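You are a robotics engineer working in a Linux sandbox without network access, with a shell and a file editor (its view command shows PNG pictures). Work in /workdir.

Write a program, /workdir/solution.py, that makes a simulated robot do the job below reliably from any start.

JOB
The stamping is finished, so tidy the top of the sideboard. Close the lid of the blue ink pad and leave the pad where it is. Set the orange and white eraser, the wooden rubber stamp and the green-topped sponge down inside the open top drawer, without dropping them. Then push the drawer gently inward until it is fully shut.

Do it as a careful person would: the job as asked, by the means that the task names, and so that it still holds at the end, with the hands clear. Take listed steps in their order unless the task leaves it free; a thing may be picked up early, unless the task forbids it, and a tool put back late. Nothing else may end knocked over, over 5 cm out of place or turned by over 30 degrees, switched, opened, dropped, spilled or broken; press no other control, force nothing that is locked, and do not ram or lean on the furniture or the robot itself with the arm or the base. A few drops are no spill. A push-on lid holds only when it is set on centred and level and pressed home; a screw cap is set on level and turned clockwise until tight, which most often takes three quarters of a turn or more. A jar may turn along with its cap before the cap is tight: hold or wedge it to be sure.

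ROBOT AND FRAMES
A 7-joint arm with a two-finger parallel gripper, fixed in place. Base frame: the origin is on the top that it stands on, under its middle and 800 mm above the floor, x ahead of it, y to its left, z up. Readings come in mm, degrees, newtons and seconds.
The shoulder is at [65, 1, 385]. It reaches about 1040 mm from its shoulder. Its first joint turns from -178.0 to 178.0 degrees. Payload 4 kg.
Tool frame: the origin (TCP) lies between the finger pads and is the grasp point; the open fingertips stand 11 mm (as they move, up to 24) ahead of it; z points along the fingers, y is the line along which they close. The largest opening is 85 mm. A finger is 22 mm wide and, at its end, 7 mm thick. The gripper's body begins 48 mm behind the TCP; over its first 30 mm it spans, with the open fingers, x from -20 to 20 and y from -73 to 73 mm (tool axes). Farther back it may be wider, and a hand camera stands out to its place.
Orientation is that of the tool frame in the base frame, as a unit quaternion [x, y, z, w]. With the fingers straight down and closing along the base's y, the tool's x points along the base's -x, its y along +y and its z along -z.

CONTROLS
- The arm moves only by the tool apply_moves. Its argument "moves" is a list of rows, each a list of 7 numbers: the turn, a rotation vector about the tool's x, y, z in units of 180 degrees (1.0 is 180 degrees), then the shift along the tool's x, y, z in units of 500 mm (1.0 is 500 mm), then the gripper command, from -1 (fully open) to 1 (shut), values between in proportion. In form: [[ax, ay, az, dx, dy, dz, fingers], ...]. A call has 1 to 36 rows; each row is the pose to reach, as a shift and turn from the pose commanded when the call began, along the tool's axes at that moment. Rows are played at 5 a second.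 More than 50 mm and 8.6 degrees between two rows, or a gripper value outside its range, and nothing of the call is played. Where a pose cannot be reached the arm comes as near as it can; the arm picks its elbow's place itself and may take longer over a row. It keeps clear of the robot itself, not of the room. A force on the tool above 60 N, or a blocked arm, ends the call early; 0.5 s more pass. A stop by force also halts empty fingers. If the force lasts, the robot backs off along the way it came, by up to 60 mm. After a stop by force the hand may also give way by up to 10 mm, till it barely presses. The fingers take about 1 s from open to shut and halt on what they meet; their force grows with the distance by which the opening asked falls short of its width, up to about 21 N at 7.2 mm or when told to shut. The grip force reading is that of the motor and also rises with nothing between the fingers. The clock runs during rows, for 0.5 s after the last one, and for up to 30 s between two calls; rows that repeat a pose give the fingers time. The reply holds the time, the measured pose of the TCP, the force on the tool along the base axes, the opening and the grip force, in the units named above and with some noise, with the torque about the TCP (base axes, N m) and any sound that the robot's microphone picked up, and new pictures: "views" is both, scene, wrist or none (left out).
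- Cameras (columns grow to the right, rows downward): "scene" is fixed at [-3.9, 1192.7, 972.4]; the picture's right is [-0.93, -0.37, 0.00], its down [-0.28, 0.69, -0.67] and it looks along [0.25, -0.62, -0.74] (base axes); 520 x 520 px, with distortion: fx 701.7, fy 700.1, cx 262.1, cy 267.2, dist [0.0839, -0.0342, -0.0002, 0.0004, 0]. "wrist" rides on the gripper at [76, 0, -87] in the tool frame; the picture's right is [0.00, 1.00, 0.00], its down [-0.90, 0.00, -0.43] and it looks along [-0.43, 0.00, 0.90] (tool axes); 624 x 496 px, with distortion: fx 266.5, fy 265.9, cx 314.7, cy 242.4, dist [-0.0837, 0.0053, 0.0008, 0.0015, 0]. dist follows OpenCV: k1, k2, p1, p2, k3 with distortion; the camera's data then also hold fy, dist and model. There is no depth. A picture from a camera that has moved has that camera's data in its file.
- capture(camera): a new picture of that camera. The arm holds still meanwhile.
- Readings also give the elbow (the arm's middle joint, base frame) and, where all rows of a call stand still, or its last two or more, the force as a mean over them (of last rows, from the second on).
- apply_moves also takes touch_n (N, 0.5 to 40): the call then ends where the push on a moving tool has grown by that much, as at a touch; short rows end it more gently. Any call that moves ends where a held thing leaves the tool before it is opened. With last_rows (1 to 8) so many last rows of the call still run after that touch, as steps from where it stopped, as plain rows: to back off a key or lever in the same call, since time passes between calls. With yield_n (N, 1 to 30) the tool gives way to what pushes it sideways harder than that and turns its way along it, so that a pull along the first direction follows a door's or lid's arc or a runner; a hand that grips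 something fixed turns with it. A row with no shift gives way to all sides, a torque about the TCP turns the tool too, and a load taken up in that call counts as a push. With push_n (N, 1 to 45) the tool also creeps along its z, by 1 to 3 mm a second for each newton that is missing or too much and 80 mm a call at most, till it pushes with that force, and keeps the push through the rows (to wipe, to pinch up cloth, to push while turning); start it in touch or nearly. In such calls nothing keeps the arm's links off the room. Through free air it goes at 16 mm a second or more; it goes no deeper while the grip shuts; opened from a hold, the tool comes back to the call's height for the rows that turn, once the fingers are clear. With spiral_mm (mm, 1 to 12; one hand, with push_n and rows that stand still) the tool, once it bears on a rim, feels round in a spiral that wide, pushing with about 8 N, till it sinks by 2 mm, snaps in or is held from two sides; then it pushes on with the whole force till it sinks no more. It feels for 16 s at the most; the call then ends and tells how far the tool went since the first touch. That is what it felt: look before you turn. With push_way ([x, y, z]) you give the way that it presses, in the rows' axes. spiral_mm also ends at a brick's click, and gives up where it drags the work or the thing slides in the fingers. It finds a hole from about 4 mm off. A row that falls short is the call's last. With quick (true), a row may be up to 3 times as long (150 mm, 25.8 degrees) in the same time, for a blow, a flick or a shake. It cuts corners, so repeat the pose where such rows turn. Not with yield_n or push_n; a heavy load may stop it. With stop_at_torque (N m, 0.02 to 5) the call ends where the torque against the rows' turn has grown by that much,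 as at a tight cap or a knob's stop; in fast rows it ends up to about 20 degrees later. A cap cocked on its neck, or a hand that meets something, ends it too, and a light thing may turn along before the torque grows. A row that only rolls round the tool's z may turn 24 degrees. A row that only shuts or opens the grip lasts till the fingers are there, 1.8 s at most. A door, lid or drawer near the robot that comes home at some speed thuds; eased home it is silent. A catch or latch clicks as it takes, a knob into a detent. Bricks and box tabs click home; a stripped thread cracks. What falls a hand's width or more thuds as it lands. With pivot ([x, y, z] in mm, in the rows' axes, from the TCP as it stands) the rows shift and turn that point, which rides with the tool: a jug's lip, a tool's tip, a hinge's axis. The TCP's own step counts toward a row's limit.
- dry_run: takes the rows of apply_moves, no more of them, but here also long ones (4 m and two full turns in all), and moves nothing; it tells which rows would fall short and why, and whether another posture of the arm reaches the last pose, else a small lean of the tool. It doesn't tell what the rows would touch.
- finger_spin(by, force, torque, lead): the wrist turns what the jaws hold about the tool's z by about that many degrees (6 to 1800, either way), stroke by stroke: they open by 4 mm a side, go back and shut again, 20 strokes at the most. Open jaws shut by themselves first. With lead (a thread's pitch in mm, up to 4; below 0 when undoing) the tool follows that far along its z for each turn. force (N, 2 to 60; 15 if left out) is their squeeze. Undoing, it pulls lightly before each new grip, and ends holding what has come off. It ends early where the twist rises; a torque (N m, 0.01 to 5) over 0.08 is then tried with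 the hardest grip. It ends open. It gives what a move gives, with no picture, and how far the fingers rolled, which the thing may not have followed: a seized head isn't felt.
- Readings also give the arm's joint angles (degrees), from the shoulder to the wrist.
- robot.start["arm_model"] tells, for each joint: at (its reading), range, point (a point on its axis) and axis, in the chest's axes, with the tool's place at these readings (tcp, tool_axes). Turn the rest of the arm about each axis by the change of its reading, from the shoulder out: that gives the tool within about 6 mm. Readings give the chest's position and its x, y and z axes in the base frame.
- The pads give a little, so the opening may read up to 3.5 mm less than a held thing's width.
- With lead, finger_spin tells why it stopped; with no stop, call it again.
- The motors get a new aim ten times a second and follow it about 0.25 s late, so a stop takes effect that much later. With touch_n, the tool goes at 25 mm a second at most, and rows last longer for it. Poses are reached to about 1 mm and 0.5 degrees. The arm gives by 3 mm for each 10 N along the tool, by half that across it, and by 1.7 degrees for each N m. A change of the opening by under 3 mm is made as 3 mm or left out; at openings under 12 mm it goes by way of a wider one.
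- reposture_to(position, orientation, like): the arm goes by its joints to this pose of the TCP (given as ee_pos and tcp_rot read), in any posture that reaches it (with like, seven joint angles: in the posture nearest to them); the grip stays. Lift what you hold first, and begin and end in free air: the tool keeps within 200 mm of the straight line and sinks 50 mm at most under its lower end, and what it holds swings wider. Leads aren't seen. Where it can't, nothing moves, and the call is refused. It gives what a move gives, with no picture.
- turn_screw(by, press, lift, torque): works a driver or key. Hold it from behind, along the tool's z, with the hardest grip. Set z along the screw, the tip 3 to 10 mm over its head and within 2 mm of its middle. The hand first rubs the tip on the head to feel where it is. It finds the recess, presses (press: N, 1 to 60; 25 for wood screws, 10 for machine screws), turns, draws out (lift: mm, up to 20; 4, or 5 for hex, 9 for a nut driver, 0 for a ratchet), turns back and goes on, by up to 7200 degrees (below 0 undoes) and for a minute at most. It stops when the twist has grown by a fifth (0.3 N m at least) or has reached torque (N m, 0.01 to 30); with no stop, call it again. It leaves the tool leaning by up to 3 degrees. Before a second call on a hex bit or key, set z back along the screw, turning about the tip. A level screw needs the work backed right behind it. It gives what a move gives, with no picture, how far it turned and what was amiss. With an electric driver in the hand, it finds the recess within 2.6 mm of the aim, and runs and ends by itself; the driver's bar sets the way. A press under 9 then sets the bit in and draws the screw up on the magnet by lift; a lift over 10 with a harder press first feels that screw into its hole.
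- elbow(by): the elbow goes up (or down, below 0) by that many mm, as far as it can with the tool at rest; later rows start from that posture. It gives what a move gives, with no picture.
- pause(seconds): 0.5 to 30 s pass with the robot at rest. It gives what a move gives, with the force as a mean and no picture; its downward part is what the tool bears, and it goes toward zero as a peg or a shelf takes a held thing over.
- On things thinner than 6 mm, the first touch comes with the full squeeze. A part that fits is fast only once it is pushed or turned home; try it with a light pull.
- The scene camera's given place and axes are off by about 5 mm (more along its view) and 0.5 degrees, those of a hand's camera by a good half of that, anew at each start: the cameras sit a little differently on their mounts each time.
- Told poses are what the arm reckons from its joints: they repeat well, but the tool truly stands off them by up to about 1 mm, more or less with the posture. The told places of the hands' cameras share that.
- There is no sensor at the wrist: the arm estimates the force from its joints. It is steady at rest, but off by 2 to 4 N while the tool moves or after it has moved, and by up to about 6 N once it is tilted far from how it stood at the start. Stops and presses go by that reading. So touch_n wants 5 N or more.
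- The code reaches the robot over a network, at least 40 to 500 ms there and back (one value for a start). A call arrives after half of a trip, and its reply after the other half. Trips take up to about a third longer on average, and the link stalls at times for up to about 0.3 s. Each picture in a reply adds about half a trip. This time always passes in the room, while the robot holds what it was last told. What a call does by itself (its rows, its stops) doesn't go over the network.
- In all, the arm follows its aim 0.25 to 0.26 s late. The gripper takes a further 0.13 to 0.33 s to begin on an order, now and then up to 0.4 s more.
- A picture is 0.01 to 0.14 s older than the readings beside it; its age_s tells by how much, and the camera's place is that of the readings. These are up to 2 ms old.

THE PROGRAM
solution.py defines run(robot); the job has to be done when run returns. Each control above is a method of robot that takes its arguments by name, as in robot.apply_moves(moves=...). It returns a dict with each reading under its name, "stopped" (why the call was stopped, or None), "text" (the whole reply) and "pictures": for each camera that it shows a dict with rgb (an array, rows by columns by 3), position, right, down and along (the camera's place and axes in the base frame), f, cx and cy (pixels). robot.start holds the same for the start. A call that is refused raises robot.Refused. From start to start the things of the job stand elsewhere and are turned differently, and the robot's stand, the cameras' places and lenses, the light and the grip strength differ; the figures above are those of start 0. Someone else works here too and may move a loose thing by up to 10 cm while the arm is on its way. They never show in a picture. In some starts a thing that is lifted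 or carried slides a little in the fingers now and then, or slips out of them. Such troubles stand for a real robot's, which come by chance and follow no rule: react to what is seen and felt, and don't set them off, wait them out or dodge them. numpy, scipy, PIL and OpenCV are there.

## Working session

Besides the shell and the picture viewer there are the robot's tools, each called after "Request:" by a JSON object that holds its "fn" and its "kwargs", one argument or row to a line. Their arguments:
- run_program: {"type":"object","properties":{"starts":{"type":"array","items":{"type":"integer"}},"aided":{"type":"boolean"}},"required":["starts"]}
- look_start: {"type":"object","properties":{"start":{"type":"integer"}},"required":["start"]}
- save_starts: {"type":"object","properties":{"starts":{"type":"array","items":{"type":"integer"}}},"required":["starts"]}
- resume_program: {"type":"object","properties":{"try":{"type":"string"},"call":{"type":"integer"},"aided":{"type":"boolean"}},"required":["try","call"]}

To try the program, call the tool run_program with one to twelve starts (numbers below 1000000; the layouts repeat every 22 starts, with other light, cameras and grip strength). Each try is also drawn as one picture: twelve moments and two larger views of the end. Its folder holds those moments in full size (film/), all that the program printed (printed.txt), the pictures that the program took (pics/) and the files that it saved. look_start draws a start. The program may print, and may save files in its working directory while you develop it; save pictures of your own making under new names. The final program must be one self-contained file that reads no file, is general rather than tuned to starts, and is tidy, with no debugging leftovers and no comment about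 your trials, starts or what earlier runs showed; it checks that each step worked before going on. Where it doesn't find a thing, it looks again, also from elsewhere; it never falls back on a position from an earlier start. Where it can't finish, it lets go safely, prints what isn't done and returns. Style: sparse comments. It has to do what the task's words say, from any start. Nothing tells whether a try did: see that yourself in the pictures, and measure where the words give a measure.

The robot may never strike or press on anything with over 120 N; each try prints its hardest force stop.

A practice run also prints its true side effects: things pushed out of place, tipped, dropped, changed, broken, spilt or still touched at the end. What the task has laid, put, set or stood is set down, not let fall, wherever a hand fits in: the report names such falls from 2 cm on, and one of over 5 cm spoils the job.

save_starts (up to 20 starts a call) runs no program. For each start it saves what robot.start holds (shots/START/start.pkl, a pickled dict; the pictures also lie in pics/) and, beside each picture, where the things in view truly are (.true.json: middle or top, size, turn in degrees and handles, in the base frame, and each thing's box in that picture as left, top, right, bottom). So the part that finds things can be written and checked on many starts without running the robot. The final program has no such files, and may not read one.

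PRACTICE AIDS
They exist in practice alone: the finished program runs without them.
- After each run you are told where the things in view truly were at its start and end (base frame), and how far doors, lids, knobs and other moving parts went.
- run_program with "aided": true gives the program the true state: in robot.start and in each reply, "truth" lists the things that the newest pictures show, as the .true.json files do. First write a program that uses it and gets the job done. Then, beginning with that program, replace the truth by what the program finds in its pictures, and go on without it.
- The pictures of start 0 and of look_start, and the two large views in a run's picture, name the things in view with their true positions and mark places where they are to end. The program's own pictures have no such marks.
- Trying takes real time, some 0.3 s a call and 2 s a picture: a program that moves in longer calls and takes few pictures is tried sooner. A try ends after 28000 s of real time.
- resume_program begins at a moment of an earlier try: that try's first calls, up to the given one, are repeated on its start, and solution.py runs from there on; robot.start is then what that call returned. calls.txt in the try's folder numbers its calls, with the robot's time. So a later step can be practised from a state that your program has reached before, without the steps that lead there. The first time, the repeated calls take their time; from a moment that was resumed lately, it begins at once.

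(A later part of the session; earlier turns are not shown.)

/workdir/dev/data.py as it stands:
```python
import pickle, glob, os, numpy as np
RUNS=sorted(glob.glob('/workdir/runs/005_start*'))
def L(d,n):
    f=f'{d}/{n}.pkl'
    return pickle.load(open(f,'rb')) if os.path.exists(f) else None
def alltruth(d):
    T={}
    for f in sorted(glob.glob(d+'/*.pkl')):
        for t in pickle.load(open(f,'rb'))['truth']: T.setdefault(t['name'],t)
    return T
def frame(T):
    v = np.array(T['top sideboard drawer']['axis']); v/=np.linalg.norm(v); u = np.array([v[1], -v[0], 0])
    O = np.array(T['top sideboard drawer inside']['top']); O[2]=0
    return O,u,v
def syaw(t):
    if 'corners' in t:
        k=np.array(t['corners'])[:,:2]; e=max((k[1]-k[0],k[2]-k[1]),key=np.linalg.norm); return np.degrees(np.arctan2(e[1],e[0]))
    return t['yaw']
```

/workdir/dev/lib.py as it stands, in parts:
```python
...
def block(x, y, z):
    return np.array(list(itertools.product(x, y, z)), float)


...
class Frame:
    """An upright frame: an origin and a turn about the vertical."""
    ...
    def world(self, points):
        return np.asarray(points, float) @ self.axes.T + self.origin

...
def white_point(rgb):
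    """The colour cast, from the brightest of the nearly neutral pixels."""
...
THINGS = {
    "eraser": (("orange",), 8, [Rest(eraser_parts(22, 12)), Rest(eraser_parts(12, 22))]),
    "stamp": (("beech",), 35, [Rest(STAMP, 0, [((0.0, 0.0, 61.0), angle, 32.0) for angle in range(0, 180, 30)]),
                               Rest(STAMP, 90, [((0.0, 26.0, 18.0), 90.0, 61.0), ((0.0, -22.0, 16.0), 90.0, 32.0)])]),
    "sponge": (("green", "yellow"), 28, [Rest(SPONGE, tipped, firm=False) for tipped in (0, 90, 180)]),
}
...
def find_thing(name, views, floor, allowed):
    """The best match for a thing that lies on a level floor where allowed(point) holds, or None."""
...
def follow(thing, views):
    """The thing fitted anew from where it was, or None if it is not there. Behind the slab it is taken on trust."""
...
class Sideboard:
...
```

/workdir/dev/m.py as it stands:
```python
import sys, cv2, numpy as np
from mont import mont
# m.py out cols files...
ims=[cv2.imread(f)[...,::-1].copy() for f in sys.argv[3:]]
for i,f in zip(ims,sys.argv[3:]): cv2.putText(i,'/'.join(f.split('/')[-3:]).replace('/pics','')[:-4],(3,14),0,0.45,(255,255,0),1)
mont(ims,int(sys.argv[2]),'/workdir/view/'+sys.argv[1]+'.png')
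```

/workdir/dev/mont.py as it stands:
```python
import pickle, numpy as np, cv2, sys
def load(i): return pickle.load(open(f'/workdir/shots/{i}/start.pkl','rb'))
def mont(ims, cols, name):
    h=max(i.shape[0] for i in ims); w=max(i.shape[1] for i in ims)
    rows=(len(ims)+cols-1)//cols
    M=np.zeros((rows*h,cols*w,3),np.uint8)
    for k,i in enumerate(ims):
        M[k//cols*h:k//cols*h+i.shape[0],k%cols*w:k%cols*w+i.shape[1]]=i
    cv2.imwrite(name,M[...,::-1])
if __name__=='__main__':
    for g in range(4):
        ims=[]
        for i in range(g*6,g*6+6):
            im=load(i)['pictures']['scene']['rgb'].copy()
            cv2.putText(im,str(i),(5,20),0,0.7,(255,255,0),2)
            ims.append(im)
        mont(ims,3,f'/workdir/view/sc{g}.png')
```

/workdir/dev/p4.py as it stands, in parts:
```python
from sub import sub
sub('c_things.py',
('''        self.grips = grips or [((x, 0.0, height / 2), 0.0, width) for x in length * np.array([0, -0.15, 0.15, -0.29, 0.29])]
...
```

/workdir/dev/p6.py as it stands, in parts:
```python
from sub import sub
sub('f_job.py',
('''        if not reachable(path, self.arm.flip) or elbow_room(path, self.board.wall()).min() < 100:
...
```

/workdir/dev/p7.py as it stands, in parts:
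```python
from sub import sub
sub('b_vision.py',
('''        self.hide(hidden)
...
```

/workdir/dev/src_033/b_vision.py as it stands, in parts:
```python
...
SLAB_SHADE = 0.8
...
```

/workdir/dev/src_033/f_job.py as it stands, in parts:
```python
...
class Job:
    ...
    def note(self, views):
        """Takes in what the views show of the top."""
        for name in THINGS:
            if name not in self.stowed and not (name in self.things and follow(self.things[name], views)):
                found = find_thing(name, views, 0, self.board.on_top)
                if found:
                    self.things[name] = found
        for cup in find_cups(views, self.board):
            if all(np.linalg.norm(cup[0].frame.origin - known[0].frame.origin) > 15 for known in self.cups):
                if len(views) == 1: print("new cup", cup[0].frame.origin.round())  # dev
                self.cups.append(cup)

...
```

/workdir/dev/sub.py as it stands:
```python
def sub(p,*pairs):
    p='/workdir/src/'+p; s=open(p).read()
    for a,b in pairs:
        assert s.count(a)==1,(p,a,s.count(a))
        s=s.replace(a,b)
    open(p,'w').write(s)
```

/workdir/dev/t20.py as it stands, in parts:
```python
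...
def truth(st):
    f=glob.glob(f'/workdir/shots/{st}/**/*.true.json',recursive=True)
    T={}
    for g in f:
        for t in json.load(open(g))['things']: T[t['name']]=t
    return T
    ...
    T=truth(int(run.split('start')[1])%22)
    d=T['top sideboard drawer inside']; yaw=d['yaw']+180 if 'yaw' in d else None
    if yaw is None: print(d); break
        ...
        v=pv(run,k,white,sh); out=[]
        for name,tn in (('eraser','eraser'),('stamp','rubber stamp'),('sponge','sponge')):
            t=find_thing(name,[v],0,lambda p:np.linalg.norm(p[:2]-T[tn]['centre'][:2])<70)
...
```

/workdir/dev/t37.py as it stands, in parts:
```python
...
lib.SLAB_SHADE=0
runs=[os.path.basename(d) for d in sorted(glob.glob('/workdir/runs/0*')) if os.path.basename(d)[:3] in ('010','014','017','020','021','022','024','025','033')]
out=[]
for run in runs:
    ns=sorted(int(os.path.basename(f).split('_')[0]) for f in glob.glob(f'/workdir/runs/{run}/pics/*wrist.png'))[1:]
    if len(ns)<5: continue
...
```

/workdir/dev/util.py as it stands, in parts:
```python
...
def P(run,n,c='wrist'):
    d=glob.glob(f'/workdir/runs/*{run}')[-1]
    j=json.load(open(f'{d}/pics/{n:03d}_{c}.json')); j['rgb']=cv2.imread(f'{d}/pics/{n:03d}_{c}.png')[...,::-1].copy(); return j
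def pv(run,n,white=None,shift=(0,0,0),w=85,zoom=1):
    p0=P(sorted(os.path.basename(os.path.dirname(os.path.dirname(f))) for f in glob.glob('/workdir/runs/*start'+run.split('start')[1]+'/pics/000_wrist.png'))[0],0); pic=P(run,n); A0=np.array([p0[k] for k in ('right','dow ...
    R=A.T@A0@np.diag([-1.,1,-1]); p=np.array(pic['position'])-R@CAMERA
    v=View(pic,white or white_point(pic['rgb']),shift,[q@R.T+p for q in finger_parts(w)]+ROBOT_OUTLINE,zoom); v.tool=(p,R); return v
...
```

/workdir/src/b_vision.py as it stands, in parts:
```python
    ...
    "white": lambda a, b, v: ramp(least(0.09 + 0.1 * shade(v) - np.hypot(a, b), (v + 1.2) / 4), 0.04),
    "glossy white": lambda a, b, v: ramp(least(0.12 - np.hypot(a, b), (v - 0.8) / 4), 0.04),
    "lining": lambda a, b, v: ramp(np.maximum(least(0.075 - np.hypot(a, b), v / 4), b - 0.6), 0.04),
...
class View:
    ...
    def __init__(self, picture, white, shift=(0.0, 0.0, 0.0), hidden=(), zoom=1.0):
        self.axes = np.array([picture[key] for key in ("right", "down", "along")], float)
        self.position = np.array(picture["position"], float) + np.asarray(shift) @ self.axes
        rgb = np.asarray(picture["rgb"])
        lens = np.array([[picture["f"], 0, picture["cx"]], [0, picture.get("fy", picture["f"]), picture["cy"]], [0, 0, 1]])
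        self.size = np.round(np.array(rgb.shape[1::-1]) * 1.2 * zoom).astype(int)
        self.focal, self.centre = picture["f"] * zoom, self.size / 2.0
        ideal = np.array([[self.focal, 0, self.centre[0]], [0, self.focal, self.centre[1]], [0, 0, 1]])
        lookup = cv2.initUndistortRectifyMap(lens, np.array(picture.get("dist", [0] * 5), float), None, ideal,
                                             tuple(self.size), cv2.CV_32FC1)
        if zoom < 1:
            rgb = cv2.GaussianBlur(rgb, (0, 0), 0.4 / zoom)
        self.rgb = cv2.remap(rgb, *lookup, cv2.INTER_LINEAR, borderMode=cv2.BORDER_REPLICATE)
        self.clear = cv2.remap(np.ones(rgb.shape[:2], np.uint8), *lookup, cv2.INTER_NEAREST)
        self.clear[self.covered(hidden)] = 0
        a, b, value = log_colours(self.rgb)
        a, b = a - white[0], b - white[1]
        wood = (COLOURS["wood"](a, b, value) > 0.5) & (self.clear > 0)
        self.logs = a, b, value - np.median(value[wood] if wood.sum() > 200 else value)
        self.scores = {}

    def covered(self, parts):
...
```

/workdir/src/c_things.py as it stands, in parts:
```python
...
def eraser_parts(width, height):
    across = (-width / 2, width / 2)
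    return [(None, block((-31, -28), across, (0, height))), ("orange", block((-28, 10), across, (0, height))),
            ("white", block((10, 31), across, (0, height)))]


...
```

```bash
cd /workdir/dev && cat > p.py <<'E'
from sub import sub
sub('c_things.py',
('''("white", block((10, 31), across, (0, height)))]''','''("grey", block((10, 31), across, (2, height - 2))), ("white", block((10, 31), across, (height - 2, height)))]'''))
sub('b_vision.py',
('''    "glossy white":''','''    "grey": lambda a, b, _: np.clip((0.24 - np.hypot(a, b)) / 0.04, 0.0, 1.0),
    "glossy white":'''))
E
python3 p.py && ../build.sh lib && python3 t39.py new
```

```text
new extra [0.94, 0.8, 0.7, 0.57, 0.92, 0.0, 0.0, 0.93, 0.0, 0.0, 0.0, 0.0, 0.0, 0.0, 0.79, 0.8, 0.78, 0.78, 0.85, 0.74, 0.88, 0.85, 0.92, 0.84]
quality pct [0.23 0.6  0.72 0.81 0.86] err [ 3.4  6.8 14.7] yaw [1.  4.  9.7] false blobs 16.0
[('020_start135', 44, 0.57), ('020_start135', 53, 0.54), ('021_start123456', 81, 0.2), ('021_start2017', 86, 0.03), ('021_start500123', 84, -0.01), ('022_start70', 45, 0.58), ('022_start70', 85, 0.49), ('022_start73', 74, -0.0), ('022_start82', 79, 0.59), ('024_start75', 63, 0.56)]
[('020_start135', 73, 0.64, 3, 6), ('022_start82', 79, 0.59, 6, -8), ('033_start157', 67, 0.74, 4, 6)]
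```

```bash
cd /workdir/dev && cat > t42.py <<'E'
from util import *
from t20 import truth
import sys,pickle
runs=[os.path.basename(d) for d in sorted(glob.glob('/workdir/runs/0*')) if os.path.basename(d)[:3] in ('021','033','025')]
for run in runs[int(sys.argv[1])::2]:
    ns=sorted(int(os.path.basename(f).split('_')[0]) for f in glob.glob(f'/workdir/runs/{run}/pics/*wrist.png'))[1:30]
    T=truth(int(run.split('start')[1])%22)
    d=T['top sideboard drawer inside']; yaw=d['yaw']+180; c=d['top']; F=Frame(c[0],c[1],yaw); board=Sideboard(*F.world((0,-20,0))[:2],yaw,220)
    white=white_point(P(run,ns[0])['rgb']); out=[]
    for n in ns:
        v=pv(run,n,white)
        for name,key in (('eraser','eraser'),('stamp','rubber stamp'),('sponge','sponge')):
            c=T[key].get('centre',T[key].get('middle'))
            f=find_thing(name,[v],0,board.on_top)
            if f and np.linalg.norm(f.frame.origin[:2]-c[:2])>15: out.append(f'{n}:{name[:3]}{f.frame.origin[:2].round().astype(int).tolist()}r{THINGS[name][2].index(f.rest)}q{f.quality:.2f}')
    print(run,' '.join(out),flush=True)
E
(python3 t42.py 0 > o1 2>&1 & python3 t42.py 1 > o2 2>&1; wait; cat o1 o2)
```

```text
021_start123456 40:sta[273, 401]r1q0.71 63:sta[273, 402]r1q0.71 81:era[-75, 130]r1q0.57 87:era[352, 316]r1q0.53 87:sta[275, 405]r1q0.65 116:sta[298, 371]r0q0.61
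021_start30451 76:era[258, -12]r1q0.41 79:era[231, -123]r1q0.58 84:era[335, 100]r1q0.45 114:sta[626, -138]r0q0.51
021_start500123 19:sta[543, -284]r0q0.89 33:sta[571, -201]r1q0.41 81:spo[378, -42]r0q0.76 84:spo[393, -39]r0q0.92 123:sta[505, -180]r1q0.55
021_start8675 46:spo[383, 364]r0q0.70 71:spo[424, 372]r0q0.90 113:sta[399, 513]r0q0.65
025_start118 135:era[161, 278]r0q0.80 141:era[161, 280]r0q0.92 151:era[162, 277]r0q0.93 155:era[163, 277]r0q0.93
033_start154 18:sta[436, 483]r0q0.69
033_start156 56:sta[596, 130]r0q0.91 124:spo[400, 52]r0q0.88 128:spo[400, 52]r0q0.90
033_start162 38:sta[510, 497]r1q0.75 80:sta[511, 495]r1q0.72
033_start170 95:era[199, 102]r0q0.88 101:era[198, 103]r0q0.93 105:era[200, 104]r0q0.87 109:era[200, 105]r0q0.79 128:sta[415, 65]r0q0.68
033_start172 8:sta[512, -33]r1q0.86 18:sta[502, -30]r1q0.81 82:era[131, -21]r0q0.72 88:era[131, -22]r0q0.78 93:era[131, -22]r0q0.79 96:era[130, -22]r0q0.78 116:era[243, -6]r0q0.89 119:era[243, -6]r0q0.91 122:era[241, -5]r0q0.83 153:spo[380, 65]r1q0.46
021_start2017 121:sta[526, -430]r0q0.80
021_start4242 89:era[92, -145]r0q0.62 94:era[317, 74]r1q0.65 94:sta[507, 14]r1q0.52 120:spo[336, 73]r1q0.66 125:sta[502, 12]r0q0.60 125:spo[381, 63]r0q0.68
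021_start77003 86:era[222, -100]r1q0.59 90:era[341, 123]r1q0.54 115:sta[635, -138]r1q0.51
021_start999001 81:era[223, -105]r1q0.65 86:era[340, 120]r1q0.54 116:sta[631, -137]r0q0.50
025_start124 82:spo[227, 204]r0q0.92
033_start155 151:era[475, 255]r0q0.86 157:era[488, 256]r0q0.86 163:era[488, 256]r0q0.93 166:era[487, 256]r0q0.91
033_start157 
033_start168 78:sta[267, 399]r1q0.70 91:spo[231, 249]r0q0.48 109:sta[268, 399]r1q0.72 184:sta[96, 4]r0q0.44
033_start171 35:spo[495, 37]r0q0.84 55:spo[495, 37]r0q0.81
033_start173 72:spo[394, -41]r0q0.88
```

```bash
cd /workdir && P=runs/033_start171/pics; ls $P | grep png | sort -V | tr '\n' ' '; grep capture runs/033_start171/calls.txt | tr '\n' ' '
```

```text
000_scene.png 000_wrist.png 008_wrist.png 016_wrist.png 022_wrist.png 026_wrist.png 035_wrist.png 040_wrist.png 055_wrist.png 063_wrist.png 069_wrist.png 077_wrist.png 080_wrist.png 100_wrist.png 122_wrist.png 125_wrist.png 142_wrist.png 164_wrist.png 167_wrist.png 184_wrist.png 205_wrist.png 208_wrist.png 215_wrist.png 220_wrist.png 223_wrist.png 248_wrist.png 252_wrist.png 255_wrist.png 258_wrist.png 282_wrist.png 286_wrist.png 294_wrist.png 297_wrist.png 299_wrist.png 317_wrist.png 6 11.7 s capture 12 22.9 s capture 17 32.2 s capture 20 36.0 s capture 27 48.6 s capture 31 55.4 s capture 42 79.4 s capture 48 89.8 s capture 53 97.5 s capture 59 107.9 s capture 62 111.8 s capture 78 138.9 s capture 96 171.6 s capture 99 175.4 s capture 114 200.5 s capture 133 233.9 s capture 136 237.7 s capture 151 262.5 s capture 170 295.5 s capture 173 299.2 s capture 179 309.6 s capture 183 319.6 s capture 186 326.0 s capture 208 388.9 s capture 212 396.0 s capture 215 400.5 s capture 217 405.7 s capture 239 463.3 s capture 243 468.8 s capture 250 480.3 s capture 253 484.5 s capture 255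 489.5 s capture 272 534.8 s capture 
```

```bash
cd /workdir && P=runs/033_start171/pics && python3 dev/m.py a 3 $P/026_wrist.png $P/063_wrist.png $P/069_wrist.png $P/080_wrist.png $P/100_wrist.png $P/125_wrist.png $P/208_wrist.png $P/215_wrist.png $P/220_wrist.png; cat runs/033_start171/printed.txt | head -12
```

```text
survey [549. 128.] 0.1 210 3 2 [-1.5  0.9 -5.1]
pad 109 0.84; pad 110 0.86; lid True -0.9 thud
pad -13 0.94; eraser not there
SETBACK stow eraser there is no room to take the eraser [371. -42. 300.   0.   0.   0.] 85.2
SETBACK stow eraser there is no room to take the eraser [370. -42. 300.  -0.  -0.  -0.] 85.2
SETBACK stow eraser there is no room to take the eraser [370. -42. 300.   0.   0.   0.] 85.2
SETBACK stow eraser there is no room to take the eraser [369. -42. 301.   0.   0.   0.] 85.2
eraser q 0.85 0.84 [0.  0.8] p -12.0 sk 0 w 22 
eraser grip 22.1 35.5
down [ -0. 132.] -90 -0.6 22.1 35.6
eraser in drawer [ -0. 137.] 0.81
stamp q 0.94 0.94 [-0.2 -0.2] p 0.0 sk 0 w 32 
```

View /workdir/view/a.png

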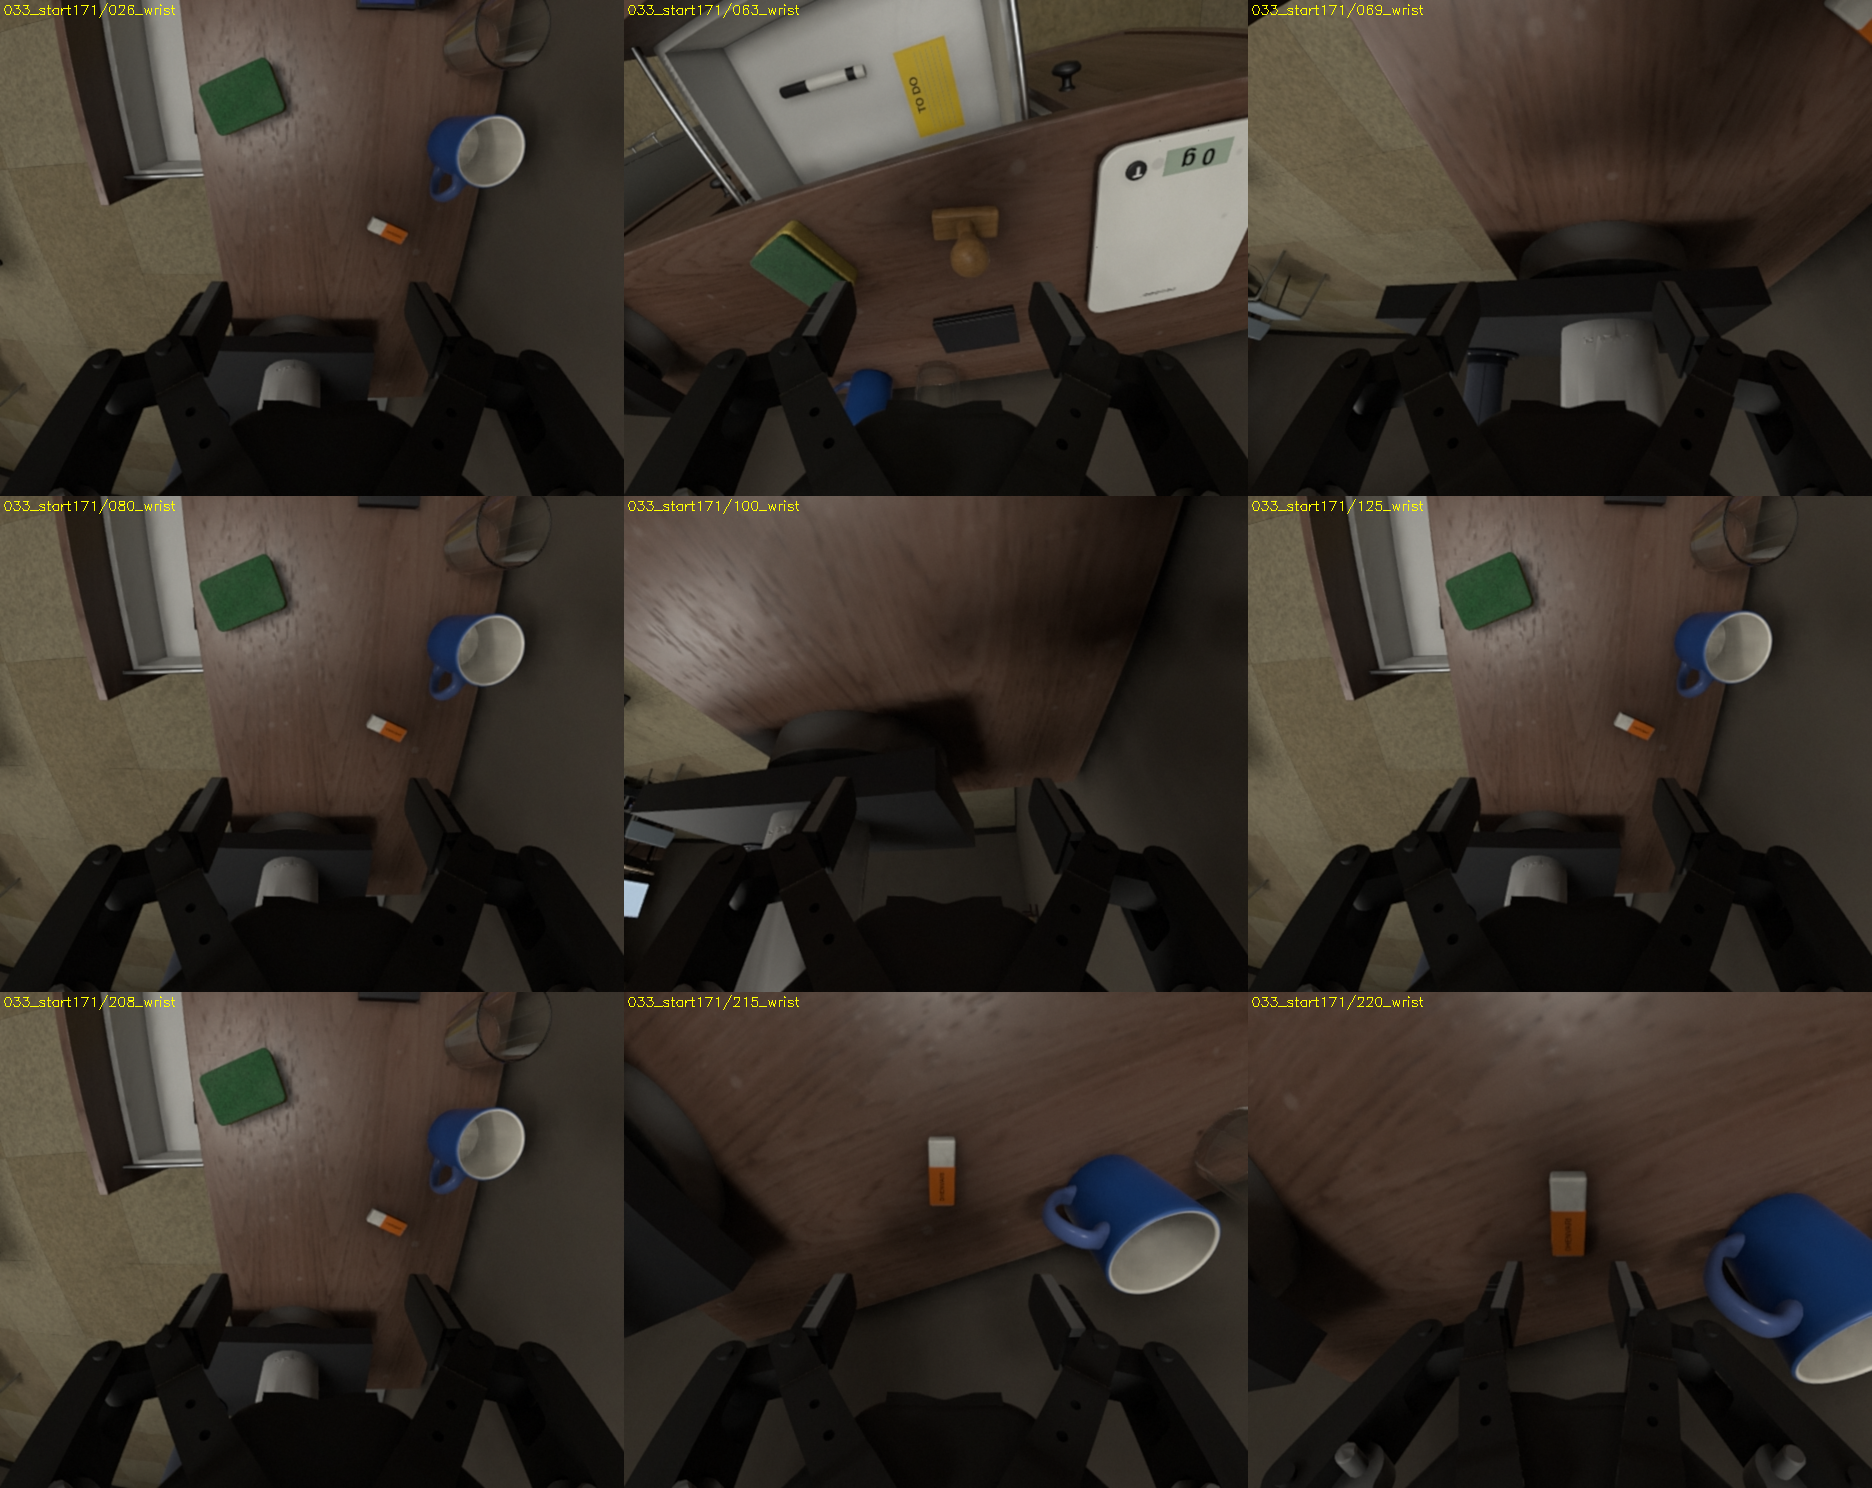

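```bash
cd /workdir/dev && cat > p.py <<'E'
from sub import sub
sub('f_job.py',
('''        """Takes in what the views show of the top."""
        for name in THINGS:
            if name not in self.stowed and not (name in self.things and follow(self.things[name], views)):
                found = find_thing(name, views, 0, self.board.on_top)
                if found:
                    self.things[name] = found
''','''        """Takes in what the views show of the top. A weak match gives way to a clearly better one."""
        for name in THINGS:
            known = name in self.things and follow(self.things[name], views)
            if name not in self.stowed and not (known and known.quality > 0.65):
                found = find_thing(name, views, 0, self.board.on_top)
                if found and (not known or found.quality > known.quality + 0.25):
                    self.things[name] = found
'''))
sub('b_vision.py',
('''        self.clear[self.covered(hidden)] = 0
''','''        self.clear[self.covered(hidden)] = 0
'''))
E
python3 p.py && ../build.sh
```

```text
(no output)
```

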